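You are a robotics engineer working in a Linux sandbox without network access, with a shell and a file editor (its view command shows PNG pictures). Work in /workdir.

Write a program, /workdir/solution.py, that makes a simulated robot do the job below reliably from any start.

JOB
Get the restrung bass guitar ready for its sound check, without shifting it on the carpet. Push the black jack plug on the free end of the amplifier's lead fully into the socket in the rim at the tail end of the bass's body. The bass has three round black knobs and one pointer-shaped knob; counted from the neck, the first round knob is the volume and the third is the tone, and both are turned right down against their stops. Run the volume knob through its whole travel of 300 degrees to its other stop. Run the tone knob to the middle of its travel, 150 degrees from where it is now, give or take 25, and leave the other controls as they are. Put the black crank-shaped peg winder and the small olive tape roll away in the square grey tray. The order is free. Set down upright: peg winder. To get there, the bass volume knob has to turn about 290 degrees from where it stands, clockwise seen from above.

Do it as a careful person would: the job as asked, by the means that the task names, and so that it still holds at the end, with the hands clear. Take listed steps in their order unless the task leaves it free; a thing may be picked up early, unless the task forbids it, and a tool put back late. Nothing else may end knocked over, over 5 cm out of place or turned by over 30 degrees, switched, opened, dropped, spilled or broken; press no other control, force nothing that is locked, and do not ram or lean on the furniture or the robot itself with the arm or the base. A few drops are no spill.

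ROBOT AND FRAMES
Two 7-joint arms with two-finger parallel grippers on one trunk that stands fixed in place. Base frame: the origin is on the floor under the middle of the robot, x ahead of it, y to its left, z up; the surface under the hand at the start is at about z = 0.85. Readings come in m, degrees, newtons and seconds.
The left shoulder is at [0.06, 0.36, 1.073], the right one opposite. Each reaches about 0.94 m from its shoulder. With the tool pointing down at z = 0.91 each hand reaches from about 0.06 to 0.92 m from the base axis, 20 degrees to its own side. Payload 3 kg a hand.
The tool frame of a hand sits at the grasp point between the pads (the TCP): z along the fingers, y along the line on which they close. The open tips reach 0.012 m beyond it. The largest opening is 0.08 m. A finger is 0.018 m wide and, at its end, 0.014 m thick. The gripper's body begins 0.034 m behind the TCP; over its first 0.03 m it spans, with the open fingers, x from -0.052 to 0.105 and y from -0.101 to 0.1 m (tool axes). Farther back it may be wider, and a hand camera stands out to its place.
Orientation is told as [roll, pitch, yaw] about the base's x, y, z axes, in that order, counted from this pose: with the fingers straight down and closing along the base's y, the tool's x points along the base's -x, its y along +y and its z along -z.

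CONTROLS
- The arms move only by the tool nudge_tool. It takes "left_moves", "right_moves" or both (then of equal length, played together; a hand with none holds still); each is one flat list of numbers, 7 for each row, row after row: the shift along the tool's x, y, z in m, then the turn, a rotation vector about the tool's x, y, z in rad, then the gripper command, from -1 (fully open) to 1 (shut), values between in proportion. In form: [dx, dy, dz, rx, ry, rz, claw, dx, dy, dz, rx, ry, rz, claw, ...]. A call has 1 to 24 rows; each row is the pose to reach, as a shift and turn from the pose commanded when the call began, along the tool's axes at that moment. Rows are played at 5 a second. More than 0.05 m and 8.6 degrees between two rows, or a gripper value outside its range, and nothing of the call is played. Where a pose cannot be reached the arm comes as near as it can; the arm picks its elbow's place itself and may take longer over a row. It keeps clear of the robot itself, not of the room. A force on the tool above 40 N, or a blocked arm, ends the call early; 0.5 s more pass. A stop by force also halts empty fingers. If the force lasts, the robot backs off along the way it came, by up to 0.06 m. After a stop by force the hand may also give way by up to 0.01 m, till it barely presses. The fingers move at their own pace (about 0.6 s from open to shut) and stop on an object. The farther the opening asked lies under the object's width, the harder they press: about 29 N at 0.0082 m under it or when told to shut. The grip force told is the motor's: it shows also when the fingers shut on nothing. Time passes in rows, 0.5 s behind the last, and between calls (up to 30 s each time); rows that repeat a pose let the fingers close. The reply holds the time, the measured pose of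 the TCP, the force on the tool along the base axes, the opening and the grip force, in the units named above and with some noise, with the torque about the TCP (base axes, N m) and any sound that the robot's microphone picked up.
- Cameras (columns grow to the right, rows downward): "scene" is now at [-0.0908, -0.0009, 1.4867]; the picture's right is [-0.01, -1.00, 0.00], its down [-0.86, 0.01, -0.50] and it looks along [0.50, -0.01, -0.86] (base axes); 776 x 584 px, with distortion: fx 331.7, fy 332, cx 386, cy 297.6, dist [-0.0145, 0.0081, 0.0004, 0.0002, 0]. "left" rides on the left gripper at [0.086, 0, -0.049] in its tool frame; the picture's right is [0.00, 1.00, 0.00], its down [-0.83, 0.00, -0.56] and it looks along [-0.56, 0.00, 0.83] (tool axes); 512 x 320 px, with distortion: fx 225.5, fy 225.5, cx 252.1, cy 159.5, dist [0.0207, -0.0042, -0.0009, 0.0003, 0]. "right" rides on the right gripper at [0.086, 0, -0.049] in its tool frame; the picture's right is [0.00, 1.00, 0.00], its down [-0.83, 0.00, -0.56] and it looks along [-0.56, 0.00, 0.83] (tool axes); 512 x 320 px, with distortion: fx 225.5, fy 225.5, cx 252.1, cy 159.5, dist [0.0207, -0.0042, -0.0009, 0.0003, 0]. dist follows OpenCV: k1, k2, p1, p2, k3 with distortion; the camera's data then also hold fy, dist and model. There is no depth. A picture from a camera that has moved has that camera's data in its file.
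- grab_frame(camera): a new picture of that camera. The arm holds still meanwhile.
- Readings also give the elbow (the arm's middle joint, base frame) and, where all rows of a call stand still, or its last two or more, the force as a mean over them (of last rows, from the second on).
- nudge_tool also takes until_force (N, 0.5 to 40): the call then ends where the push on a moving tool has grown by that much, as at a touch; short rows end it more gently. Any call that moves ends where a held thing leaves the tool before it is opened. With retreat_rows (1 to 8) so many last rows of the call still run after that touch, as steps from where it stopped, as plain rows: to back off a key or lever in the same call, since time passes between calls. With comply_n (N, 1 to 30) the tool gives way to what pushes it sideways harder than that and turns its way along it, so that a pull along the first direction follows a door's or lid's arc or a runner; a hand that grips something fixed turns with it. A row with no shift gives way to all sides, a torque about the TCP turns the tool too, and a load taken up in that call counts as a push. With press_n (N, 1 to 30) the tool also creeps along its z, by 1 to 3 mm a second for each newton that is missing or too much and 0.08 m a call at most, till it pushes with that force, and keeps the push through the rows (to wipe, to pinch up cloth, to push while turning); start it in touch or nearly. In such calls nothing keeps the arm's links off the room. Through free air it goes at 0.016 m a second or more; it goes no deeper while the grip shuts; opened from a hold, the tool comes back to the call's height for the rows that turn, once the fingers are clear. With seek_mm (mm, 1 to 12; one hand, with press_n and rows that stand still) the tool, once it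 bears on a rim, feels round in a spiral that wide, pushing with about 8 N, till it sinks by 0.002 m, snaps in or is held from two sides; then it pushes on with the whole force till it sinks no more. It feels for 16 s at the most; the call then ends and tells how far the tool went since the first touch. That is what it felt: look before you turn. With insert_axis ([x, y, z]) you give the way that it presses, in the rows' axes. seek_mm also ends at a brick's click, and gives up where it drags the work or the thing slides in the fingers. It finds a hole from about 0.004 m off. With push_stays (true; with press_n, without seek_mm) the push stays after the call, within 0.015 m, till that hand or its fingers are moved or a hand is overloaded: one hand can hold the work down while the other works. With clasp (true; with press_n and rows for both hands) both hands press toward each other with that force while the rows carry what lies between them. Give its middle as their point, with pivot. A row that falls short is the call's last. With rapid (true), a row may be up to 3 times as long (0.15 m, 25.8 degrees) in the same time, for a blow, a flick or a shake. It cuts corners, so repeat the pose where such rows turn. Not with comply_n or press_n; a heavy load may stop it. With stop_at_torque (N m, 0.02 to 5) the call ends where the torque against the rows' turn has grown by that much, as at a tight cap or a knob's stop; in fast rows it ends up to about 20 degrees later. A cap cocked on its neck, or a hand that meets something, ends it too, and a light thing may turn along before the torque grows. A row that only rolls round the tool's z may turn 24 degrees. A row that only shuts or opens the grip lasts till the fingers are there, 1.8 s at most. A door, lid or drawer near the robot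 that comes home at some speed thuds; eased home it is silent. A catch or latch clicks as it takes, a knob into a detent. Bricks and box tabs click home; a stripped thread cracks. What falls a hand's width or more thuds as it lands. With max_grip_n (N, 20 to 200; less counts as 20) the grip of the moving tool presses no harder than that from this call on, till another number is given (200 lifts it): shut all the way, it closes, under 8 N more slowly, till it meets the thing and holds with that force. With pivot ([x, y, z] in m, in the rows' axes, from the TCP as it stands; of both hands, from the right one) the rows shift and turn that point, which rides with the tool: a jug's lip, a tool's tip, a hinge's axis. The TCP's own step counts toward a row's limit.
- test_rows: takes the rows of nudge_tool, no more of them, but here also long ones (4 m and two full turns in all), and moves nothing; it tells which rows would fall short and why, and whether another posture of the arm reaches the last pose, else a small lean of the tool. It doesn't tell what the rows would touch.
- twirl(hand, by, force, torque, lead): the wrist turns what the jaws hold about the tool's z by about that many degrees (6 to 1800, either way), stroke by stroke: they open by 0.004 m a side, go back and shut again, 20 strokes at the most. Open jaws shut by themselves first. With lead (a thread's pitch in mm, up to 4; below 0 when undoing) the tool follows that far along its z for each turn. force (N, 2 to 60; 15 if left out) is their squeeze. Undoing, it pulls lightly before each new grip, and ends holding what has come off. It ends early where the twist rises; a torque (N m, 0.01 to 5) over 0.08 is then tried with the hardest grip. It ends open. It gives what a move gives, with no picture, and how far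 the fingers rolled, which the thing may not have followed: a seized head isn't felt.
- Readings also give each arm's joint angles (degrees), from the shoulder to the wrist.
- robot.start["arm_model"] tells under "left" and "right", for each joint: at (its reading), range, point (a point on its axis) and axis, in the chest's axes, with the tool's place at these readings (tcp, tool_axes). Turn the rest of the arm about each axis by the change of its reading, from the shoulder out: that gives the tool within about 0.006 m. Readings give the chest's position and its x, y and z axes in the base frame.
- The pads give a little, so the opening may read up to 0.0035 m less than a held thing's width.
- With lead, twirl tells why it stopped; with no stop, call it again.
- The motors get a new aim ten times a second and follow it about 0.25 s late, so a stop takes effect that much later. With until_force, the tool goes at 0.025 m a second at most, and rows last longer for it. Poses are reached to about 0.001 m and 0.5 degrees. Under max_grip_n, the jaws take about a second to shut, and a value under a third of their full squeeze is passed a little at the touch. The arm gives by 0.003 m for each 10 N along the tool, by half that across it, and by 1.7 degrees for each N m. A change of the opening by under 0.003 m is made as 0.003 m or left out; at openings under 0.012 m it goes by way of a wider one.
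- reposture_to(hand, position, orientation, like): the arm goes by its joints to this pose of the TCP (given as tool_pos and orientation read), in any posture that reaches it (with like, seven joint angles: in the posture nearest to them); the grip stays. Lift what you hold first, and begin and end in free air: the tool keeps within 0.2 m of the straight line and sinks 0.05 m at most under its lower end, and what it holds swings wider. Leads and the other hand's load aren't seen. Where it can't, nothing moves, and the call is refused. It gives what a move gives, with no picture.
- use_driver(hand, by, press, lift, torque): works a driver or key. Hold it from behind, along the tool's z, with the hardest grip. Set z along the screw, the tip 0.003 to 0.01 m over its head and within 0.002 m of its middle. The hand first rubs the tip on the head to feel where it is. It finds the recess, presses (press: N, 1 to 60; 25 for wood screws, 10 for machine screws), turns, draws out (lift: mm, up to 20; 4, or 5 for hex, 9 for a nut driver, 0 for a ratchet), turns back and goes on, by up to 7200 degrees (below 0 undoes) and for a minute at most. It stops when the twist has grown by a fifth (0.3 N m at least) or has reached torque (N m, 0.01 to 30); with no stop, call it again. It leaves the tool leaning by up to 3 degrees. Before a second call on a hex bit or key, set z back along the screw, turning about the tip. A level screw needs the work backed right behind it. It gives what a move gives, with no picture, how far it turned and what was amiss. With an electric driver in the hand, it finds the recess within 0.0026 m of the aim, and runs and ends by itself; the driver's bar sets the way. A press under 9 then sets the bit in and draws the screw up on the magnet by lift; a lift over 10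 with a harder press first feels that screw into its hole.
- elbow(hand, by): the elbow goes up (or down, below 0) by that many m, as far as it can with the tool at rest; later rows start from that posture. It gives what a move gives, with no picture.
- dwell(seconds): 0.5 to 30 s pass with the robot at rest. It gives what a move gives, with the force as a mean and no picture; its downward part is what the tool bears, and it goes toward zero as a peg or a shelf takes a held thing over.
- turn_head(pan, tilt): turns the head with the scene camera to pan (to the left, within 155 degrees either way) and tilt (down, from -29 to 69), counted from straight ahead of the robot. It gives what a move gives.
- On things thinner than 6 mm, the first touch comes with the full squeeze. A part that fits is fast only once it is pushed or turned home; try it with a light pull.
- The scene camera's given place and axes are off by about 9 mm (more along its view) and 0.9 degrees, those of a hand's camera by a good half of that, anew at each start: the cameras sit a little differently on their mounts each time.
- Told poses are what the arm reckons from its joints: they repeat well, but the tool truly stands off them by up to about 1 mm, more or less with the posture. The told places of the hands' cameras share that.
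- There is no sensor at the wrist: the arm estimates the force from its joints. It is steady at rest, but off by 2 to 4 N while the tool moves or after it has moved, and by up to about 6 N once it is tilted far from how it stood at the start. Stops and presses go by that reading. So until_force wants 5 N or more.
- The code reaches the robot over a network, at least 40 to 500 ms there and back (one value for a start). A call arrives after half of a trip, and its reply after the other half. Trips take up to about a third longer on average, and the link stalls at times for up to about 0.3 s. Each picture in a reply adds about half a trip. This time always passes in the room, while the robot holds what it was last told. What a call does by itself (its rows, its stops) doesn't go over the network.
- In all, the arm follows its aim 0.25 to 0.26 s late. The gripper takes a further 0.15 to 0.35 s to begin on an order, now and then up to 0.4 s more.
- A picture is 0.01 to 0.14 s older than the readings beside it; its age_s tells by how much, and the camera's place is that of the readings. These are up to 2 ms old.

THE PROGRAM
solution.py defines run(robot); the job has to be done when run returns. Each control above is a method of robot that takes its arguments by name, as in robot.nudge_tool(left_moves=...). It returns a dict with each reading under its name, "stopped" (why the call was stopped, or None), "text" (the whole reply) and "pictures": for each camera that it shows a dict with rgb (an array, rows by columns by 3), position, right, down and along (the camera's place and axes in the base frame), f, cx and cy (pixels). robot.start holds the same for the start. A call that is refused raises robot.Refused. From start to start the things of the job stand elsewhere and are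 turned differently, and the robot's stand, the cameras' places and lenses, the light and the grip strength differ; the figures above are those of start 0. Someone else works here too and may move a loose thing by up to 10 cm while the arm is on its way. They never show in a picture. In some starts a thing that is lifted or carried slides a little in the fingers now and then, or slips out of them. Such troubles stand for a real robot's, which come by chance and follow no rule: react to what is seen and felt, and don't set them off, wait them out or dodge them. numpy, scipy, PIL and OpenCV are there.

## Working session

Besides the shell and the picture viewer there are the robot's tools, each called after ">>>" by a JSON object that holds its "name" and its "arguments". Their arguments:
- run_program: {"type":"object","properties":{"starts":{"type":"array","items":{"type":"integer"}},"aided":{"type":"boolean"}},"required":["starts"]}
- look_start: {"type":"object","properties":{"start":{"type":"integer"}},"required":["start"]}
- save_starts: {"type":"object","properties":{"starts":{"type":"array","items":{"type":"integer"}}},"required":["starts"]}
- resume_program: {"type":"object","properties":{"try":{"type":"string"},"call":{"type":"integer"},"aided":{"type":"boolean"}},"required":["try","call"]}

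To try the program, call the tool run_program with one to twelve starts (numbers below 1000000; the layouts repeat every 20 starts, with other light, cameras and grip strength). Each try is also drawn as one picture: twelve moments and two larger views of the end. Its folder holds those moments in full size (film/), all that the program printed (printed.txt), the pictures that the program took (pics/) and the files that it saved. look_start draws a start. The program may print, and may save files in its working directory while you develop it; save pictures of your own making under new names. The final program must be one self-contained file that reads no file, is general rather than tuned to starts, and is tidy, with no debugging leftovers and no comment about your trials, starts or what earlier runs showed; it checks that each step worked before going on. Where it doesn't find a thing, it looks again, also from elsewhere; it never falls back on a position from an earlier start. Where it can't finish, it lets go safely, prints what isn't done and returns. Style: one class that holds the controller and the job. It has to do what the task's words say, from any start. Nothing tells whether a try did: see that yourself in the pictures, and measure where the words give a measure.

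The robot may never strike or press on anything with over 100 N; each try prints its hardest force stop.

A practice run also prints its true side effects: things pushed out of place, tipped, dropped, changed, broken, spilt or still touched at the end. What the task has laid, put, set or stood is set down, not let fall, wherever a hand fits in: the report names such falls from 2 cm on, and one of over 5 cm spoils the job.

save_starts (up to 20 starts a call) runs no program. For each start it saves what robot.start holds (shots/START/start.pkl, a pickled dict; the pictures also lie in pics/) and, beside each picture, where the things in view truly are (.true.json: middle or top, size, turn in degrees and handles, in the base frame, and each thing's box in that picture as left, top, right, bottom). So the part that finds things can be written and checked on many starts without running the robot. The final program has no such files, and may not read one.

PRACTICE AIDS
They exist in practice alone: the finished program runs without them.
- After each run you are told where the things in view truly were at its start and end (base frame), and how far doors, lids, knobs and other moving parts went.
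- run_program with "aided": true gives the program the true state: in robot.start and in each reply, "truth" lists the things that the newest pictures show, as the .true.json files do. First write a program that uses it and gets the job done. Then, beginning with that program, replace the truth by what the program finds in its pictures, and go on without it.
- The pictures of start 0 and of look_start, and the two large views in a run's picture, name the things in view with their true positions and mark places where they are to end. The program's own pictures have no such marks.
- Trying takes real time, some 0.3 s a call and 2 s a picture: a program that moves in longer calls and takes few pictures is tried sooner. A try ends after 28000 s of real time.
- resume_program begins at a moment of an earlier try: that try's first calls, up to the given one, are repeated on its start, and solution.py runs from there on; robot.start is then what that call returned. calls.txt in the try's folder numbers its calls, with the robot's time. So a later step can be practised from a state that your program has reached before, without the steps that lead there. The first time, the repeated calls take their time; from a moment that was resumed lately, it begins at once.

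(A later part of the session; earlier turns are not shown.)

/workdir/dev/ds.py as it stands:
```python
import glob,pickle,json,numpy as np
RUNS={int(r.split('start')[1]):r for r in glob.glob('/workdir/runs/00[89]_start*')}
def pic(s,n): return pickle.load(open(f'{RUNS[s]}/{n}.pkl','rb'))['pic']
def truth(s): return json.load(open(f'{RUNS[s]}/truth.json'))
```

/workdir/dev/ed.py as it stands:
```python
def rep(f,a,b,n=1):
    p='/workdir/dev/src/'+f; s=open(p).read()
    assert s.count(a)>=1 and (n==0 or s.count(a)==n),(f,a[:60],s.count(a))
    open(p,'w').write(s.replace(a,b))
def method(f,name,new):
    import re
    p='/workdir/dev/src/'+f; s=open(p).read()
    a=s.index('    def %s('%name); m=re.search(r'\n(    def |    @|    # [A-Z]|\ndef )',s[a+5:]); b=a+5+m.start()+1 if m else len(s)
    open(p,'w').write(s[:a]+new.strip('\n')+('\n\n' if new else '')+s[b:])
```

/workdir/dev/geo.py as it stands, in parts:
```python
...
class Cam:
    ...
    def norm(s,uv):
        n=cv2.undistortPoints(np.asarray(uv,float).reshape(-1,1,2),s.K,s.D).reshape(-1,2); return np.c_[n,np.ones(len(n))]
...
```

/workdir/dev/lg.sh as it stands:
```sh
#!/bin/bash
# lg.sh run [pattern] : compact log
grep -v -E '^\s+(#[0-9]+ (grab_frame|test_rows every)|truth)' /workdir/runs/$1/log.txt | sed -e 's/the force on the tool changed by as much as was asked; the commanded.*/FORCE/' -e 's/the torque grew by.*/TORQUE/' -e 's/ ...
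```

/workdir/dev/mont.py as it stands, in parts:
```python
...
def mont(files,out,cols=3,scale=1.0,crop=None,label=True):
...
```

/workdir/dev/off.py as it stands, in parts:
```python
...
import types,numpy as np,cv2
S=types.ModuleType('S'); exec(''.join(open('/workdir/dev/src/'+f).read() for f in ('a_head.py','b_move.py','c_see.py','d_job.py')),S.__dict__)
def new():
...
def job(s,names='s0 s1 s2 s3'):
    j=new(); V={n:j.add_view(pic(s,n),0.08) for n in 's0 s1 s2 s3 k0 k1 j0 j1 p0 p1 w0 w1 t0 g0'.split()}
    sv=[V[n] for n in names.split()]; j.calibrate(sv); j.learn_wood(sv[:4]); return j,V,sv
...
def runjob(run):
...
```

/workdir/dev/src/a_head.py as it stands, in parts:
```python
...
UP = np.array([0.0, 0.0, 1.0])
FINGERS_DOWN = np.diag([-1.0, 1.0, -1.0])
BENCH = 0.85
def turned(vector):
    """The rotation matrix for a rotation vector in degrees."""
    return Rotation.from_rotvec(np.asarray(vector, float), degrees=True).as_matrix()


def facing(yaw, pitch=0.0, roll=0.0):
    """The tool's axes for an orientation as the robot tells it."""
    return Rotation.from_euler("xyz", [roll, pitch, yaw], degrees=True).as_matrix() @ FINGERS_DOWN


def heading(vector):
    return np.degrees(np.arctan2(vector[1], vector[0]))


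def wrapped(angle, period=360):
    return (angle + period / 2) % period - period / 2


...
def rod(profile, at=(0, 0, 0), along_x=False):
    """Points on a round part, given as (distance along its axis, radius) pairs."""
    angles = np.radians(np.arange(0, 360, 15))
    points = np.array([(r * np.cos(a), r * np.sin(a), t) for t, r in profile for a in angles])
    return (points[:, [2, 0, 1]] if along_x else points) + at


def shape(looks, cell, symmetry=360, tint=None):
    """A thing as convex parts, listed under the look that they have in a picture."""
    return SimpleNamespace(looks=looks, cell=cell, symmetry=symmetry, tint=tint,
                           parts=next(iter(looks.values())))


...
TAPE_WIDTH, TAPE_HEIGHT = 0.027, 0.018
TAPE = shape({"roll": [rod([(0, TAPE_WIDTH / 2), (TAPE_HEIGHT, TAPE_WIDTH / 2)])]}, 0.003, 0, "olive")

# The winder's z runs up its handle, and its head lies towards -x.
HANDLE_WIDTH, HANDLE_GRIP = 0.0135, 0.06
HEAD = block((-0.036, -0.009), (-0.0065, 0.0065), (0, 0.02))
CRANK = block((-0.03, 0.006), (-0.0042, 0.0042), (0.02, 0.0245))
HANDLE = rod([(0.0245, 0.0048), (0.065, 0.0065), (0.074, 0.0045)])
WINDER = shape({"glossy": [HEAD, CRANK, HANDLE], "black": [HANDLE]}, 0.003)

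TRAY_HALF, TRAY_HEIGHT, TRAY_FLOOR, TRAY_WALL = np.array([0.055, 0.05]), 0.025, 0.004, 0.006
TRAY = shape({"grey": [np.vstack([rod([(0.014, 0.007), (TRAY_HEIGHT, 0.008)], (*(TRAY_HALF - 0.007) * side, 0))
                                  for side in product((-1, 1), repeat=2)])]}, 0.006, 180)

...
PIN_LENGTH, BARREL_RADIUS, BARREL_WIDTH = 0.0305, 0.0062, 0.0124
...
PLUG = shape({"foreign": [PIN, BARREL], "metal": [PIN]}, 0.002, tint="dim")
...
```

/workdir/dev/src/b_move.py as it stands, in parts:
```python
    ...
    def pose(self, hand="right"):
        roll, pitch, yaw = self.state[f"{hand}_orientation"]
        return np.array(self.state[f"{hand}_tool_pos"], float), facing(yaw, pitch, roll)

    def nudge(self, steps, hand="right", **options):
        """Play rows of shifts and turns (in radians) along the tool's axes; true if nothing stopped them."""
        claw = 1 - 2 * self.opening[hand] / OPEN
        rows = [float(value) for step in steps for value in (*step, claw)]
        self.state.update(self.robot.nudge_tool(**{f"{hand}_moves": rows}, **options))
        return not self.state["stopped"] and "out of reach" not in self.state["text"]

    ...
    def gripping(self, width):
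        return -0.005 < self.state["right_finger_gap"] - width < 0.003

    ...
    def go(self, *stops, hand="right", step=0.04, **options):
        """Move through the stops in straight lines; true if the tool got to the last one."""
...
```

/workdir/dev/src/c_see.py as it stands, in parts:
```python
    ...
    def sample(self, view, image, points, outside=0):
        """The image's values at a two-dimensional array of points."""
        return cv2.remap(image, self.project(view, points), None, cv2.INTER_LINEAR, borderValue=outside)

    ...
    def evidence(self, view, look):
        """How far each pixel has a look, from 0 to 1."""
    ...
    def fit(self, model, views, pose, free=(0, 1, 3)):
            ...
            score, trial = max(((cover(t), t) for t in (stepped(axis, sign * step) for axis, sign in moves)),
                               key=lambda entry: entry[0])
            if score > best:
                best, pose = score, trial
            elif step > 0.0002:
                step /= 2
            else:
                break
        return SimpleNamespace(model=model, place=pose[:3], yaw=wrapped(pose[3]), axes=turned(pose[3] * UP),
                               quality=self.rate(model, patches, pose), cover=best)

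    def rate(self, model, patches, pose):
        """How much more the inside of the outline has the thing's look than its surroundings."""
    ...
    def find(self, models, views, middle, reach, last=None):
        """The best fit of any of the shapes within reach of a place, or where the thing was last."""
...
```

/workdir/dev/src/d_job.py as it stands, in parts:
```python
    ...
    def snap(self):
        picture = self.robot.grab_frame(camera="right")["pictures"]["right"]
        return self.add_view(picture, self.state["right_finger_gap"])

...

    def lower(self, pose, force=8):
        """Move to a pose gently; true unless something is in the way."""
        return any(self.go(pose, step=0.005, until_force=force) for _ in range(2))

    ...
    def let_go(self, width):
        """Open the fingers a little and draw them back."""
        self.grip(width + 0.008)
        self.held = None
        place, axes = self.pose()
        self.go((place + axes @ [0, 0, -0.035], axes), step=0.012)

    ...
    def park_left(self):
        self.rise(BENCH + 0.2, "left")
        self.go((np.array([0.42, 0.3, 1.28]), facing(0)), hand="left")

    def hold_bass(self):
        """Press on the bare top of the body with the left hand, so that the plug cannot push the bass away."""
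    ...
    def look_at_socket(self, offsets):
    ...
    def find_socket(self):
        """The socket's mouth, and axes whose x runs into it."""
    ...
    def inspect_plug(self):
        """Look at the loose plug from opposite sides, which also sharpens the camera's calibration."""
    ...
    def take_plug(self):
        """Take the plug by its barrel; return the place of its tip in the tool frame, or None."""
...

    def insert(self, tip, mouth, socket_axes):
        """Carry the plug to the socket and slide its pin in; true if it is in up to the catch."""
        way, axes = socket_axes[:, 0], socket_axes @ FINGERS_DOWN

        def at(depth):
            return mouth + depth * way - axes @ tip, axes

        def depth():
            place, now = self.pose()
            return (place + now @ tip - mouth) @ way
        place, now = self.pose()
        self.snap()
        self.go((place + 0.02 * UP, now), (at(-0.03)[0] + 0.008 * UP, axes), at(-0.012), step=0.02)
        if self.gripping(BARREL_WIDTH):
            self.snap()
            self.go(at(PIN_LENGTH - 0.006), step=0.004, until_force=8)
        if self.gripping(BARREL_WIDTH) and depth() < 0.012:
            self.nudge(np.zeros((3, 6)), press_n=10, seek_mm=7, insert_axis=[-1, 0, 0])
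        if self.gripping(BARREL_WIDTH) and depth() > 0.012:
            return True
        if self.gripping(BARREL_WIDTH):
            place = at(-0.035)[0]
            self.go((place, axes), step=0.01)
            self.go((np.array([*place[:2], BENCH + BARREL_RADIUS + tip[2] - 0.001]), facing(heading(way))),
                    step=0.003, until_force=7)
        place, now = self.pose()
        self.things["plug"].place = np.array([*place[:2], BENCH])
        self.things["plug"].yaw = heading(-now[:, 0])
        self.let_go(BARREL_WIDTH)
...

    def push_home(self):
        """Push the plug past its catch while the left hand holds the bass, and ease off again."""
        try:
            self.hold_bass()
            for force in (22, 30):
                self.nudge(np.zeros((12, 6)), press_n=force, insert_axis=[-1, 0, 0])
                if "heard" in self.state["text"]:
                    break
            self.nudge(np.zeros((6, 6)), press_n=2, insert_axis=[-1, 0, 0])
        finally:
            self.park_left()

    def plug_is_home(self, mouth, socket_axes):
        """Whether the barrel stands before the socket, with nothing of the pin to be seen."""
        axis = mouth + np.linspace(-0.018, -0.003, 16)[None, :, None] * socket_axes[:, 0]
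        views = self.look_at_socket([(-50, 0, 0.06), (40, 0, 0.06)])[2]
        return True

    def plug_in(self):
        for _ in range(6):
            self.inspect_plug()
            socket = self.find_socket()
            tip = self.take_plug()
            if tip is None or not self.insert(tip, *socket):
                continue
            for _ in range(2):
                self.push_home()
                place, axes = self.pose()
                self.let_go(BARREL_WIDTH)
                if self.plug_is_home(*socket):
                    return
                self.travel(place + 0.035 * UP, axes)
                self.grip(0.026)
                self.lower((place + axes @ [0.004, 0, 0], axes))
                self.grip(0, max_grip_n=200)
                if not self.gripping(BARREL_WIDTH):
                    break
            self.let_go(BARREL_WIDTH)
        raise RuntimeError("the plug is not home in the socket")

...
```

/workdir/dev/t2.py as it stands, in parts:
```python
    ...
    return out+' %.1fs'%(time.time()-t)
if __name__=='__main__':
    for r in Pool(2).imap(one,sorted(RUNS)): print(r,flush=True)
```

>>> {"name": "run_program", "arguments": {"starts": [42,47], "aided": true}}

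```text
start 42: the program ran to its end; ended at 163 s after 97 calls; force stops 0; side effects: none; picture: runs/014_start42/film.png
truly, at the start (base frame, m): black jack plug middle [0.633, -0.4, 0.856], turned -90.0 degrees; bass guitar middle [0.616, 0.244, 0.911], turned 38.0 degrees; bass volume knob middle [0.725, -0.101, 0.904], turned to 0.0 degrees (shut 0.0, open 300.0); bass tone knob middle [0.734, -0.187, 0.898], turned to 0.0 degrees (shut 0.0, open 300.0); peg winder middle [0.516, -0.648, 0.887], turned -163.0 degrees; grey tray top [0.485, -0.537, 0.854], turned 38.0 degrees; olive masking tape roll middle [0.401, -0.727, 0.859], turned 46.0 degrees; pickup selector switch middle [0.558, 0.132, 0.927], turned to 0.0 degrees (shut -22.0, open 22.0); bass boost knob middle [0.734, -0.144, 0.901], turned to 20.0 degrees (shut 0.0, open 300.0); filter pointer knob middle [0.718, -0.225, 0.894], turned to 135.0 degrees (shut 0.0, open 150.0); grey tray middle [0.485, -0.537, 0.862], turned 38.0 degrees
truly, at the end (base frame, m): black jack plug middle [0.79, -0.308, 0.857], turned -3.0 degrees; bass guitar middle [0.613, 0.245, 0.911], turned 38.0 degrees; bass volume knob middle [0.723, -0.1, 0.904], turned to 0.0 degrees (shut 0.0, open 300.0); bass tone knob middle [0.733, -0.186, 0.898], turned to 0.0 degrees (shut 0.0, open 300.0); peg winder middle [0.516, -0.648, 0.887], turned -163.0 degrees; grey tray top [0.485, -0.537, 0.854], turned 38.0 degrees; filter pointer knob middle [0.717, -0.224, 0.894], turned to 135.0 degrees (shut 0.0, open 150.0); bass boost knob middle [0.733, -0.143, 0.901], turned to 20.0 degrees (shut 0.0, open 300.0); contact cleaner spray button middle [0.979, -0.114, 0.974], slid to -0.0 (shut 0.0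, open 0.003); instrument lead middle [0.762, -0.409, 0.886]; contact cleaner can middle [0.979, -0.114, 0.907], turned -70.0 degrees; silver jack plug middle [0.858, -0.576, 1.053], turned -90.0 degrees; purple guitar pick middle [0.993, 0.008, 1.007], turned -90.0 degrees; copper desoldering braid middle [0.893, -0.029, 0.853]; black guitar pick middle [0.999, 0.026, 1.006], turned 110.0 degrees; green guitar pick middle [0.98, 0.034, 1.006], turned -70.0 degrees
truly, parts that move: bass volume knob turns from 0 (shut) to 300 (open) degrees: 0 at the start, 0 to 0 on the way, 0 at the end; bass tone knob turns from 0 (shut) to 300 (open) degrees: 0 at the start, 0 to 0 on the way, 0 at the end; pickup selector switch turns from -22 (shut) to 22 (open) degrees: 0 at the start, 0 to 0 on the way, 0 at the end; bass boost knob turns from 0 (shut) to 300 (open) degrees: 20 at the start, 20 to 20 on the way, 20 at the end; filter pointer knob turns from 0 (shut) to 150 (open) degrees: 135 at the start, 135 to 135 on the way, 135 at the end; amplifier volume knob turns from 0 (shut) to 300 (open) degrees: 0 at the start, 0 to 0 on the way, 0 at the end; contact cleaner spray button slides from 0 (shut) to 3 (open) mm: -0 at the start, -0 to -0 on the way, -0 at the end; preamp switch turns from -22 (shut) to 22 (open) degrees: 22 at the start, 22 to 22 on the way, 22 at the end

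start 47: the program ran to its end; ended at 230 s after 134 calls; force stops 0; side effects: none; picture: runs/014_start47/film.png
truly, at the start (base frame, m): black jack plug middle [0.633, -0.4, 0.856], turned -90.0 degrees; bass guitar middle [0.617, 0.244, 0.911], turned 38.0 degrees; bass volume knob middle [0.725, -0.102, 0.904], turned to 0.0 degrees (shut 0.0, open 300.0); bass tone knob middle [0.734, -0.187, 0.898], turned to 0.0 degrees (shut 0.0, open 300.0); peg winder middle [0.526, -0.46, 0.887], turned -123.0 degrees; grey tray top [0.5, -0.775, 0.854], turned -170.0 degrees; olive masking tape roll middle [0.786, -0.748, 0.859], turned 141.0 degrees; pickup selector switch middle [0.558, 0.132, 0.927], turned to 0.0 degrees (shut -22.0, open 22.0)
truly, at the end (base frame, m): black jack plug middle [0.78, -0.257, 0.868], turned 38.0 degrees; bass guitar middle [0.616, 0.244, 0.911], turned 38.0 degrees; bass volume knob middle [0.725, -0.101, 0.904], turned to 0.0 degrees (shut 0.0, open 300.0); bass tone knob middle [0.734, -0.187, 0.898], turned to 0.0 degrees (shut 0.0, open 300.0); peg winder middle [0.526, -0.46, 0.887], turned -123.0 degrees; filter pointer knob middle [0.718, -0.226, 0.894], turned to 135.0 degrees (shut 0.0, open 150.0); bass boost knob middle [0.734, -0.144, 0.901], turned to 20.0 degrees (shut 0.0, open 300.0); instrument lead middle [0.767, -0.411, 0.887]; contact cleaner can middle [0.979, -0.114, 0.907], turned -70.0 degrees; silver jack plug middle [0.858, -0.576, 1.053], turned -90.0 degrees; purple guitar pick middle [0.993, 0.007, 1.007], turned -90.0 degrees; copper desoldering braid middle [0.893, -0.029, 0.853]; black guitar pick middle [0.999, 0.025, 1.006], turned 110.0 degrees; green guitar pick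 middle [0.98, 0.034, 1.006], turned -70.0 degrees; desoldering wick spool middle [0.974, -0.047, 0.867], turned 40.0 degrees; solder spool middle [0.886, 0.058, 0.874], turned -10.0 degrees
truly, parts that move: bass volume knob turns from 0 (shut) to 300 (open) degrees: 0 at the start, 0 to 0 on the way, 0 at the end; bass tone knob turns from 0 (shut) to 300 (open) degrees: 0 at the start, 0 to 0 on the way, 0 at the end; pickup selector switch turns from -22 (shut) to 22 (open) degrees: 0 at the start, 0 to 0 on the way, 0 at the end; amplifier volume knob turns from 0 (shut) to 300 (open) degrees: 0 at the start, 0 to 0 on the way, 0 at the end; filter pointer knob turns from 0 (shut) to 150 (open) degrees: 135 at the start, 135 to 135 on the way, 135 at the end; bass boost knob turns from 0 (shut) to 300 (open) degrees: 20 at the start, 20 to 20 on the way, 20 at the end; preamp switch turns from -22 (shut) to 22 (open) degrees: 22 at the start, 22 to 22 on the way, 22 at the end
```

```bash
cd /workdir/dev; for r in 42 47; do echo == $r; W=175 ./lg.sh 014_start$r | awk '/find_socket/{c++} c>=1' | grep -v -E "gap 0.0(8|79)|= Thing" | head -48; done
```

```text
== 42
   54.3 find_socket() -> [[0.7677,-0.2423,0.868],arr]
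   59.3 still_there([plug]) -> True
   #30 r [0.634,-0.402,0.884] [0.0,-0.2,0.5] F[-0.6,-0.4,-0.2] M-0.02 gap 0.0276  
   #32 r [0.6337,-0.4018,0.8638] [0.0,0.3,0.0] F[-0.9,-0.2,-0.1] M0.09 gap 0.0276 {'until_force': 8} 
   #33 r [0.6337,-0.4018,0.8638] [0.0,0.3,0.0] F[-0.9,-0.1,-0.1] M0.09 gap 0.0112 {'max_grip_n': 200} 
   64.1 take([plug]) -> True
   64.1 take_plug() -> [-0.0428,0.0,0.0076]
   #35 r [0.8016,-0.287,0.8732] [-0.4,-3.0,127.6] F[-1.5,-0.2,-1.1] M0.03 gap 0.0112  
   #37 r [0.7794,-0.2564,0.8752] [0.0,-3.4,128.0] F[-0.1,-2.4,-0.3] M0.01 gap 0.0112 {'until_force': 8} 
   71.6 insert() -> True
   #38 r [0.7795,-0.2562,0.874] [0.0,-3.4,128.0] F[-1.4,-1.0,-0.8] M-0.02 gap 0.0203  
   #39 r [0.7809,-0.2579,0.9092] [0.0,-3.5,128.0] F[0.2,0.3,-1.2] M0.01 gap 0.0203  
   80.8 plug_is_home() -> True
   #47 r [0.7798,-0.2567,0.9097] [-0.1,-3.9,127.9] F[-2.0,-1.1,-1.2] M0.06 gap 0.0256  
   #48 r [0.7817,-0.2598,0.8752] [-0.1,-3.2,127.9] F[-1.8,0.4,-1.0] M0.06 gap 0.0256 {'until_force': 8} 
   #49 r [0.7818,-0.2598,0.8753] [-0.1,-3.2,127.9] F[-1.6,0.4,-1.2] M0.04 gap 0.0 {'max_grip_n': 200} 
   #50 r [0.7818,-0.2598,0.8753] [-0.1,-3.2,127.9] F[-1.6,0.4,-1.1] M0.04 gap 0.0199  
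   #51 r [0.7827,-0.261,0.9104] [-0.1,-3.2,127.9] F[-0.9,-0.7,-1.1] M-0.05 gap 0.0199  
  100.0 seek([plug]) -> False
  106.2 seek([plug]) -> False
  110.3 seek([plug]) -> True
  110.3 search([plug]) -> None
  117.0 find_socket() -> [[0.7677,-0.2433,0.868],arr]
  119.7 still_there([plug]) -> True
   #73 r [0.7878,-0.3084,0.8832] [0.0,0.4,83.0] F[-0.3,-0.3,-2.0] M0.03 gap 0.0281  
   #75 r [0.7884,-0.3077,0.8679] [0.1,-0.1,83.5] F[-1.3,-1.1,0.5] M0.02 gap 0.0281 {'until_force': 8} stopped in row 4 (right hand): FORCE
   #76 r [0.7883,-0.3079,0.8676] [0.0,-0.2,83.1] F[-1.1,0.3,6.4] M0.04 gap 0.0281 {'until_force': 8} 
   #77 r [0.7881,-0.3072,0.8675] [0.0,0.0,83.2] F[-4.4,1.1,7.2] M-0.09 gap 0.0112 {'max_grip_n': 200} 
  125.3 take([plug]) -> True
  125.3 take_plug() -> [-0.0419,0.0,0.0113]
   #79 r [0.8007,-0.2868,0.8719] [-0.1,-3.3,128.0] F[-1.1,-0.7,-2.2] M0.02 gap 0.0111  
   #81 r [0.7801,-0.2578,0.8785] [-0.3,-3.1,128.0] F[2.9,-0.5,-2.4] M-0.02 gap 0.0111 {'until_force': 8} 
  130.9 insert() -> True
   #82 l [0.5526,-0.1157,0.9252] [0.0,0.0,-0.2] F[-0.5,2.2,-0.7] M0.18 gap 0.0  
   #83 l [0.5521,-0.1148,0.9094] [0.1,-0.1,-0.2] F[2.2,1.1,0.0] M0.21 gap 0.0 {'until_force': 6} stopped in row 7 (left hand): FORCE
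   #84 l [0.5522,-0.1148,0.9092] [0.3,-0.2,0.2] F[1.9,1.6,19.6] M0.19 gap 0.0 {'press_n': 20,'comply_n': 3,'push_stays': True} 
  138.6 hold_bass() -> None
   #85 r [0.7756,-0.2559,0.8796] [-0.2,-2.4,127.2] F[15.3,-16.2,-5.1] M-0.18 gap 0.0111 {'press_n': 22,'insert_axis': [-1,0,0]} 
   #86 r [0.7736,-0.2545,0.8799] [-0.3,-2.2,126.9] F[21.2,-19.9,-5.7] M-0.29 gap 0.0111 {'press_n': 30,'insert_axis': [-1,0,0]} 
   #87 r [0.7757,-0.2535,0.8794] [-0.1,-3.2,127.9] F[0.5,-1.6,-3.2] M0.02 gap 0.0111 {'press_n': 2,'insert_axis': [-1,0,0]} 
   #88 l [0.5516,-0.1133,1.0388] [0.8,0.1,0.2] F[1.1,2.3,-2.3] M0.01 gap 0.0  
   #89 l [0.4203,0.3009,1.2778] [-0.4,-0.1,-0.3] F[-0.3,2.7,-1.6] M0.01 gap 0.0  
   #90 r [0.7763,-0.2529,0.8791] [-0.1,-3.3,128.0] F[-1.5,0.2,-1.5] M0.07 gap 0.0211  
   #91 r [0.7768,-0.2538,0.9136] [-0.1,-3.2,128.0] F[-1.4,-2.2,-0.8] M-0.03 gap 0.0211  
  160.8 plug_is_home() -> True
END 162.5
== 47
   54.0 find_socket() -> [[0.7696,-0.2443,0.868],arr]
   59.3 still_there([plug]) -> True
   #30 r [0.6376,-0.401,0.8847] [0.2,0.1,0.1] F[0.5,0.6,0.5] M0.06 gap 0.0281  
   #32 r [0.6365,-0.4023,0.8627] [-0.2,0.2,0.1] F[-0.9,0.0,-0.6] M0.2 gap 0.0281 {'until_force': 8} 
   #33 r [0.6365,-0.4022,0.8626] [-0.2,0.2,0.1] F[-0.9,0.2,-1.2] M0.18 gap 0.0114 {'max_grip_n': 200} 
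   64.4 take([plug]) -> True
   64.4 take_plug() -> [-0.0434,0.0,0.0064]
   #35 r [0.8042,-0.2889,0.8722] [-0.3,-3.3,127.6] F[-1.5,-1.4,-2.2] M0.08 gap 0.011  
   #37 r [0.7812,-0.2585,0.873] [0.3,-3.2,128.0] F[0.9,-1.5,0.0] M-0.04 gap 0.011 {'until_force': 8} 
   72.3 insert() -> True
   #38 r [0.7813,-0.2586,0.8731] [0.3,-3.2,128.0] F[0.9,-1.6,0.4] M-0.04 gap 0.0201  
   #39 r [0.7819,-0.2611,0.9081] [0.3,-3.2,128.0] F[0.1,-0.4,0.5] M-0.03 gap 0.0201  
   82.7 plug_is_home() -> True
   #47 r [0.7817,-0.258,0.909] [0.3,-3.3,128.1] F[-0.6,-0.8,0.9] M0.01 gap 0.0258  
   #48 r [0.7831,-0.2617,0.8726] [0.3,-3.3,128.1] F[0.0,0.8,1.1] M0.07 gap 0.0258 {'until_force': 8} 
   #49 r [0.7832,-0.2618,0.8729] [0.2,-3.3,128.1] F[0.2,0.6,1.1] M0.07 gap 0.0 {'max_grip_n': 200} 
   #50 r [0.7832,-0.2618,0.8729] [0.2,-3.3,128.1] F[0.0,0.6,1.2] M0.07 gap 0.0201  
   #51 r [0.784,-0.2638,0.9074] [0.3,-3.3,128.1] F[0.4,-0.6,0.5] M-0.02 gap 0.0201  
  104.0 seek([plug]) -> False
  110.5 seek([plug]) -> False
  115.4 seek([plug]) -> True
  115.4 search([plug]) -> None
  121.2 find_socket() -> [[0.7696,-0.2442,0.868],arr]
  124.5 still_there([plug]) -> True
   #73 r [0.7986,-0.3221,0.883] [-0.2,-0.1,74.6] F[0.7,1.7,-1.0] M0.12 gap 0.0281  
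   #75 r [0.7975,-0.3214,0.8682] [-0.1,0.1,74.6] F[1.5,-0.9,0.2] M-0.04 gap 0.0281 {'until_force': 8} stopped in row 4 (right hand): FORCE
   #76 r [0.7978,-0.3215,0.8679] [-0.1,0.0,74.5] F[-0.9,0.2,6.1] M0.0 gap 0.0285 {'until_force': 8} 
   #77 r [0.7984,-0.3217,0.9554] [0.1,0.0,74.5] F[-0.1,0.0,-0.8] M-0.04 gap 0.0281  
  131.1 take([plug]) -> False
  131.1 take_plug() -> None
  142.6 seek([plug]) -> True
  152.8 find_socket() -> [[0.7697,-0.2441,0.868],arr]
  156.2 still_there([plug]) -> True
   #92 r [0.7976,-0.3237,0.8833] [0.0,-0.1,74.4] F[-1.1,-0.8,-1.0] M0.04 gap 0.0281  
   #94 r [0.7977,-0.3229,0.8679] [0.1,-0.1,74.4] F[0.8,-0.1,0.7] M0.12 gap 0.0281 {'until_force': 8} stopped in row 4 (right hand): FORCE
   #95 r [0.7978,-0.3228,0.8678] [0.0,0.3,74.5] F[-0.5,0.4,5.6] M0.06 gap 0.0281 {'until_force': 8} 
   #96 r [0.7977,-0.3221,0.9564] [0.2,-0.1,74.5] F[0.8,-1.2,-1.0] M-0.02 gap 0.0281  
  162.5 take([plug]) -> False
  162.5 take_plug() -> None
  173.8 seek([plug]) -> True
  183.9 find_socket() -> [[0.7701,-0.2442,0.868],arr]
  187.5 still_there([plug]) -> True
   #111 r [0.7975,-0.3237,0.8836] [-0.2,0.2,73.7] F[0.2,0.0,-0.7] M-0.05 gap 0.0277  
   #113 r [0.7976,-0.3229,0.8679] [0.3,0.0,74.1] F[0.5,-1.0,2.0] M-0.02 gap 0.0277 {'until_force': 8} stopped in row 4 (right hand): FORCE
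   #114 r [0.7978,-0.323,0.8676] [0.3,-0.1,74.1] F[-1.1,0.2,7.3] M0.01 gap 0.0281 {'until_force': 8} 
   #115 r [0.798,-0.3227,0.8677] [0.1,-0.4,73.8] F[-3.0,1.7,7.2] M-0.01 gap 0.011 {'max_grip_n': 200} 
  193.3 take([plug]) -> True
  193.3 take_plug() -> [-0.042,0.0,0.0115]
```

```bash
cd /workdir/dev; cat > t10.py <<'E'
from off import *
j,V,sv=runjob('014_start42'); print([k for k in V if k>40])
ims=[V[k].rgb for k in (42,72,74,78,80,94)]
j,V,sv=runjob('014_start47'); print([k for k in V if k>40])
ims+=[V[k].rgb for k in (72,74,116)]
mont(ims,'/tmp/m.png',3,1.0)
E
rm -f /tmp/m.png; python3 t10.py; grep -A1 -E "#(72|74|78|80) grab" ../runs/014_start42/log.txt | grep -o "jack[^;]*"; W=175 ./lg.sh 014_start47 | tail -22
```

```text
[42, 44, 54, 57, 59, 61, 63, 65, 67, 69, 72, 74, 78, 80, 94, 96]
[42, 44, 54, 57, 59, 61, 63, 65, 67, 69, 72, 74, 80, 83, 86, 88, 91, 93, 99, 102, 105, 107, 110, 112, 116, 118, 131, 133]
jack [0.789, -0.309, 0.857] -5.0 87
jack [0.789, -0.309, 0.857] -5.0 87
jack [0.788, -0.308, 0.859] -5.0 83
jack [0.8, -0.288, 0.863] 39.0 86
  193.3 take([plug]) -> True
           = Thing([0.8012,-0.3117,0.85] 74 q0.73 c305)
  193.3 take_plug() -> [-0.042,0.0,0.0115]
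   #117 r [0.803,-0.2876,0.8723] [0.2,-3.1,127.8] F[-0.2,0.8,0.8] M0.01 gap 0.011  
   #119 r [0.7818,-0.2593,0.8783] [-0.1,-3.4,127.8] F[-0.7,-0.5,0.1] M0.04 gap 0.011 {'until_force': 8} 
  199.4 insert() -> True
   #120 l [0.5544,-0.1157,0.9242] [-0.1,0.0,-0.2] F[1.5,-1.2,-0.7] M0.14 gap 0.0  
   #121 l [0.5546,-0.1162,0.9093] [0.0,0.0,0.1] F[0.9,-0.2,0.7] M0.04 gap 0.0 {'until_force': 6} stopped in row 7 (left hand): FORCE
   #122 l [0.5545,-0.1163,0.9089] [0.6,-0.2,0.1] F[-1.4,2.2,20.1] M0.04 gap 0.0 {'press_n': 20,'comply_n': 3,'push_stays': True} 
  207.4 hold_bass() -> None
   #123 r [0.779,-0.2558,0.8801] [-0.4,-2.7,127.5] F[18.5,-13.1,-3.2] M-0.06 gap 0.011 {'press_n': 22,'insert_axis': [-1,0,0]} heard: snap
   #124 r [0.7792,-0.2557,0.8789] [-0.1,-3.7,127.9] F[-0.5,-0.1,1.4] M0.03 gap 0.011 {'press_n': 2,'insert_axis': [-1,0,0]} 
   #125 l [0.554,-0.1144,1.0388] [0.5,0.2,0.1] F[0.0,-0.4,-1.4] M0.04 gap 0.0  
   #126 l [0.4202,0.298,1.28] [0.2,-0.1,0.1] F[-0.3,-0.8,0.4] M-0.18 gap 0.0  
   #127 r [0.7792,-0.2559,0.8787] [0.0,-3.7,127.8] F[1.0,-2.5,0.1] M0.04 gap 0.0201  
   #128 r [0.7813,-0.2584,0.9132] [0.0,-3.7,127.8] F[-0.8,-1.1,-1.7] M0.06 gap 0.0201  
   #129 r [0.7808,-0.2585,0.9598] [-0.1,-3.6,127.9] F[1.1,-0.6,-1.1] M-0.04 gap 0.0802  
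   #130 r [0.7635,-0.2783,0.9281] [-0.1,0.2,77.9] F[0.5,-0.8,-2.1] M0.02 gap 0.0802  
   #132 r [0.8047,-0.2515,0.9286] [-0.1,-0.2,167.8] F[-0.8,-1.0,-1.2] M-0.06 gap 0.0802  
  227.9 plug_is_home() -> True
   #134 r [0.8034,-0.251,1.1] [-0.2,-0.1,167.6] F[-0.4,-1.1,-1.5] M0.02 gap 0.0802  
END 229.8
```

View /tmp/m.png

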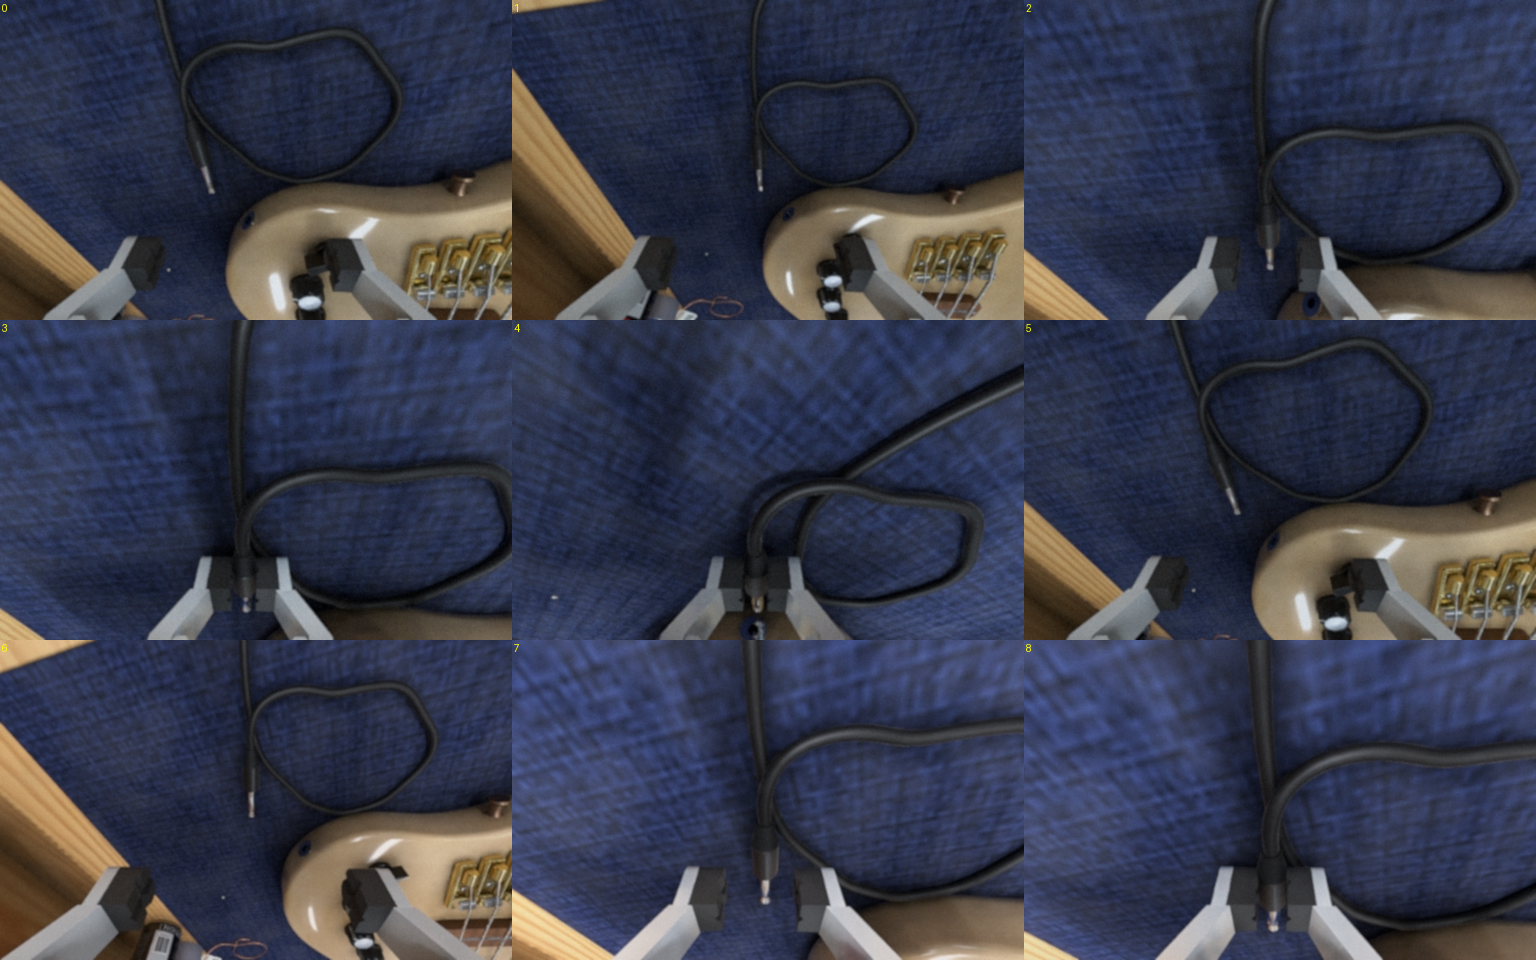

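```bash
cd /workdir/dev; python3 - <<'E'
from ed import *
method('d_job.py','insert','''
    def insert(self, tip, mouth, socket_axes):
        """Carry the plug to the socket and slide its pin in; true if it is in up to the catch."""
        way, axes = socket_axes[:, 0], socket_axes @ FINGERS_DOWN

        def at(depth):
            return mouth + depth * way - axes @ tip, axes

        def depth():
            place, now = self.pose()
            return (place + now @ tip - mouth) @ way
        place, now = self.pose()
        self.snap()
        self.go((place + 0.02 * UP, now), (at(-0.03)[0] + 0.008 * UP, axes), at(-0.012), step=0.02)
        if self.gripping(BARREL_WIDTH):
            self.snap()
            self.go(at(PIN_LENGTH - 0.006), step=0.004, until_force=8)
        if self.gripping(BARREL_WIDTH) and depth() < 0.012:
            self.nudge(np.zeros((3, 6)), press_n=10, seek_mm=7, insert_axis=[-1, 0, 0])
        return self.gripping(BARREL_WIDTH) and depth() > 0.012
''')
method('d_job.py','push_home','''
    def push_home(self):
        """Push the plug past its catch while the left hand holds the bass; true if it snaps in or stands a light pull."""
        try:
            self.hold_bass()
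            self.nudge(np.zeros((14, 6)), press_n=24, insert_axis=[-1, 0, 0])
            snapped = "heard: snap" in self.state["text"]
            self.nudge(np.zeros((6, 6)), press_n=2, insert_axis=[-1, 0, 0])
            if snapped or self.nudge([(0.001 * k, 0, 0, 0, 0, 0) for k in range(1, 9)], until_force=6):
                return snapped
            return self.nudge(np.zeros((8, 6)), press_n=2, insert_axis=[-1, 0, 0])
        finally:
            self.park_left()

    def lay_plug_down(self, rest, tip, mouth):
        """Draw the plug back and lay it where it lay at first, if it is still held."""
        place, axes = self.pose()
        if self.gripping(BARREL_WIDTH):
            back = place + axes @ [max(0.075 - np.linalg.norm(place - mouth), 0), 0, 0]
            spot, level = rest.place + rest.axes @ [tip[0] + PIN_LENGTH, 0, BARREL_RADIUS + tip[2]], facing(rest.yaw)
            if self.go((back, axes), (np.array([*back[:2], spot[2] + 0.018]), axes), (spot + 0.018 * UP, level), step=0.015):
                self.go((spot - 0.001 * UP, level), step=0.003, until_force=7)
        place, axes = self.pose()
        self.let_go(BARREL_WIDTH)
        self.things["plug"] = self.posed(PLUG, (*place[:2], BENCH, heading(-axes[:, 0])))
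''')
method('d_job.py','plug_is_home','''
    def plug_is_home(self, mouth, socket_axes):
        """Whether the barrel stands out of the socket; the lead would draw a loose plug out."""
        barrel = mouth + np.linspace(-0.022, -0.01, 12)[None, :, None] * socket_axes[:, 0]
        views = self.look_at_socket([(-50, 0, 0.06), (40, 0, 0.06)])[2]
        return min(self.sample(view, self.evidence(view, "foreign"), barrel).mean() for view in views) > 0.6
''')
method('d_job.py','plug_in','''
    def plug_in(self):
        rest = None
        for _ in range(8):
            self.inspect_plug()
            rest = rest or self.things["plug"]
            at_rest = np.linalg.norm(self.things["plug"].place - rest.place) < 0.02
            mouth, socket_axes = self.find_socket()
            tip = self.take_plug()
            if tip is None:
                continue
            if (at_rest or tip[2] < 0.0095) and self.insert(tip, mouth, socket_axes) and self.push_home():
                self.let_go(BARREL_WIDTH)
                if self.plug_is_home(mouth, socket_axes):
                    return
                self.things["plug"] = self.posed(PLUG, (*mouth[:2] - 0.05 * socket_axes[:2, 0], BENCH, rest.yaw))
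            else:
                self.lay_plug_down(rest, tip, mouth)
        raise RuntimeError("the plug is not home in the socket")
''')
rep('c_see.py','''        return SimpleNamespace(model=model, place=pose[:3], yaw=wrapped(pose[3]), axes=turned(pose[3] * UP),
                               quality=self.rate(model, patches, pose), cover=best)
''','''        return self.posed(model, pose, self.rate(model, patches, pose), best)

    @staticmethod
    def posed(model, pose, quality=0.0, cover=0.0):
        """A thing of some shape at a pose (x, y, z, yaw), with how well pictures have shown it there."""
        return SimpleNamespace(model=model, place=np.array(pose[:3]), yaw=wrapped(pose[3]), axes=turned(pose[3] * UP),
                               quality=quality, cover=cover)
''')
rep('d_job.py','''        """Move to a pose gently; true unless something is in the way."""
        return any(self.go(pose, step=0.005, until_force=force) for _ in range(2))''','''        """Move to a pose gently; true unless something in the way keeps the tool well short of it."""
        for _ in range(2):
            self.go(pose, step=0.005, until_force=8)
            if not self.state["stopped"] or np.linalg.norm(self.pose()[0] - pose[0]) < 0.002:
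                break
        return np.linalg.norm(self.pose()[0] - pose[0]) < 0.0055''')
rep('d_job.py','def lower(self, pose, force=8):','def lower(self, pose):')
rep('a_head.py','''WINDER = shape({"glossy": [HEAD, CRANK, HANDLE], "black": [HANDLE]}, 0.003)
''','''WINDER = shape({"glossy": [HEAD, CRANK, HANDLE], "black": [HANDLE]}, 0.003)
# Fallen on either side, its frame lies under the grip, with x along the handle towards the crank.
FALLEN_WINDERS = [shape({"glossy": [part[:, [2, 0, 1]] * (-1, side, 1) + (HANDLE_GRIP, 0, HANDLE_WIDTH / 2)
                                    for part in WINDER.parts]}, 0.003) for side in (-1, 1)]
''')
rep('a_head.py','''0.003, 0, "olive")
''','''0.003, 0, "olive")
TAPE_ON_RIM = shape({"roll": [rod([(-TAPE_HEIGHT / 2, TAPE_WIDTH / 2), (TAPE_HEIGHT / 2, TAPE_WIDTH / 2)],
                                  (0, 0, TAPE_WIDTH / 2), along_x=True)]}, 0.003, 180, "olive")
''')
E
cat > t11.py <<'E'
from off import *
from multiprocessing import Pool
cv2.setNumThreads(1)
def one(s):
    j,V,sv=job(s); out=str(s)
    for tag,views,mid,r in (('glob',sv,[0.55,-0.6,0.85],0.4),):
        for ms in ([S.WINDER],S.FALLEN_WINDERS,[S.TAPE],[S.TAPE_ON_RIM]):
            a=j.find(ms,views,mid,r); out+=' | %.2f %4.0f'%(a.quality,a.cover*a.quality**2)
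            if ms==[S.WINDER]: w=a
            if ms==[S.TAPE]: t=a
    out+=' || '
    for views,th,mss in (([V['w0']],w,([S.WINDER],S.FALLEN_WINDERS)),([V['w0'],V['w1']],w,([S.WINDER],S.FALLEN_WINDERS)),([V['t0']],t,([S.TAPE],[S.TAPE_ON_RIM]))):
        for ms in mss:
            a=j.find(ms,views,th.place,0.1); out+=' | %.2f %4.0f'%(a.quality,a.cover*a.quality**2)
    return out
if __name__=='__main__':
    for r in Pool(2).imap(one,sorted(RUNS)): print(r,flush=True)
E
python3 t11.py
```

```text
multiprocessing.pool.RemoteTraceback: 
"""
Traceback (most recent call last):
  File "/workdir/dev/t11.py", line 10, in one
    if ms==[S.TAPE]: t=a
       ^^^^^^^^^^^^
ValueError: The truth value of an array with more than one element is ambiguous. Use a.any() or a.all()
"""

The above exception was the direct cause of the following exception:

Traceback (most recent call last):
  File "/workdir/dev/t11.py", line 17, in <module>
    for r in Pool(2).imap(one,sorted(RUNS)): print(r,flush=True)
             ~~~~~~~~~~~~^^^^^^^^^^^^^^^^^^
ValueError: The truth value of an array with more than one element is ambiguous. Use a.any() or a.all()
```

```bash
cd /workdir/dev; sed -i 's/if ms==\[S.WINDER\]/if ms[0] is S.WINDER/; s/if ms==\[S.TAPE\]/if ms[0] is S.TAPE/' t11.py; python3 t11.py
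```

```text
20 | 0.73  327 | 0.67   43 | 0.76   49 | 0.76   47 ||  | 0.77  285 | 0.58   76 | 0.82  806 | 0.54  144 | 0.90  193 | 0.88  180
21 | 0.68  238 | 0.65   45 | 0.77  137 | 0.00    0 ||  | 0.63  137 | 0.40    8 | 0.77  686 | 0.48   89 | 0.95  243 | 0.93  225
22 | 0.85  190 | 0.73   48 | 0.78   67 | 0.77   56 ||  | 0.73  210 | 0.38   10 | 0.70  499 | 0.39   44 | 0.92  223 | 0.89  199
23 | 0.76  399 | 0.69   54 | 0.85   80 | 0.84   69 ||  | 0.86  441 | 0.42   23 | 0.81  887 | 0.48   82 | 0.94  258 | 0.92  238
24 | 0.83  582 | 0.69   35 | 0.74   51 | 0.75   49 ||  | 0.74  243 | 0.43   82 | 0.76  653 | 0.47   92 | 0.89  192 | 0.87  176
25 | 0.77  462 | 0.50   38 | 0.74   49 | 0.75   45 ||  | 0.80  331 | 0.43   85 | 0.82  868 | 0.52  124 | 0.92  223 | 0.92  214
26 | 0.66  258 | 0.75   53 | 0.85   79 | 0.83   67 ||  | 0.80  376 | 0.64  118 | 0.83 1033 | 0.51  121 | 0.87  233 | 0.87  228
27 | 0.72  326 | 0.71   38 | 0.84   65 | 0.88   67 ||  | 0.75  281 | 0.48   39 | 0.79  847 | 0.51  129 | 0.94  254 | 0.92  240
28 | 0.71  251 | 0.75   53 | 0.77   73 | 0.76   60 ||  | 0.70  206 | 0.59   78 | 0.74  640 | 0.46  102 | 0.94  247 | 0.92  230
29 | 0.79  435 | 0.54   67 | 0.75  149 | 0.00    0 ||  | 0.70  237 | 0.51   52 | 0.70  600 | 0.57  145 | 0.90  214 | 0.91  218
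30 | 0.70  200 | 0.35   31 | 0.77   63 | 0.77   58 ||  | 0.80  339 | 0.73  156 | 0.80  841 | 0.66  273 | 0.93  235 | 0.90  211
31 | 0.72  139 | 0.74   47 | 0.82   75 | 0.83   72 ||  | 0.82  381 | 0.40   23 | 0.84  985 | 0.49  101 | 0.94  236 | 0.90  207
32 | 0.79  131 | 0.32   26 | 0.67   38 | 0.00    0 ||  | 0.81  360 | 0.71  152 | 0.83  880 | 0.63  247 | 0.88  183 | 0.85  160
33 | 0.76  275 | 0.65   45 | 0.82   72 | 0.83   67 ||  | 0.75  169 | 0.35    3 | 0.75  586 | 0.45   62 | 0.93  252 | 0.91  239
34 | 0.82  177 | 0.78   48 | 0.81   81 | 0.79   65 ||  | 0.56   90 | 0.40   11 | 0.57  341 | 0.39   49 | 0.94  268 | 0.92  239
35 | 0.80  445 | 0.66   46 | 0.79   83 | 0.80   70 ||  | 0.78  338 | 0.65  116 | 0.81  948 | 0.63  270 | 0.92  240 | 0.89  215
36 | 0.83  410 | 0.56   29 | 0.67   34 | 0.25    5 ||  | 0.78  307 | 0.57   67 | 0.82  821 | 0.50   98 | 0.92  204 | 0.90  184
37 | 0.82  296 | 0.65   44 | 0.86   78 | 0.87   71 ||  | 0.59   78 | 0.38    2 | 0.72  478 | 0.45   61 | 0.96  237 | 0.93  216
38 | 0.88  250 | 0.71   49 | 0.88  133 | 0.86  111 ||  | 0.73  219 | 0.49   36 | 0.78  684 | 0.51  113 | 0.94  238 | 0.92  217
39 | 0.79  151 | 0.47   46 | 0.68   46 | 0.74   50 ||  | 0.63  144 | 0.42   31 | 0.70  559 | 0.46   84 | 0.88  214 | 0.89  217
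```

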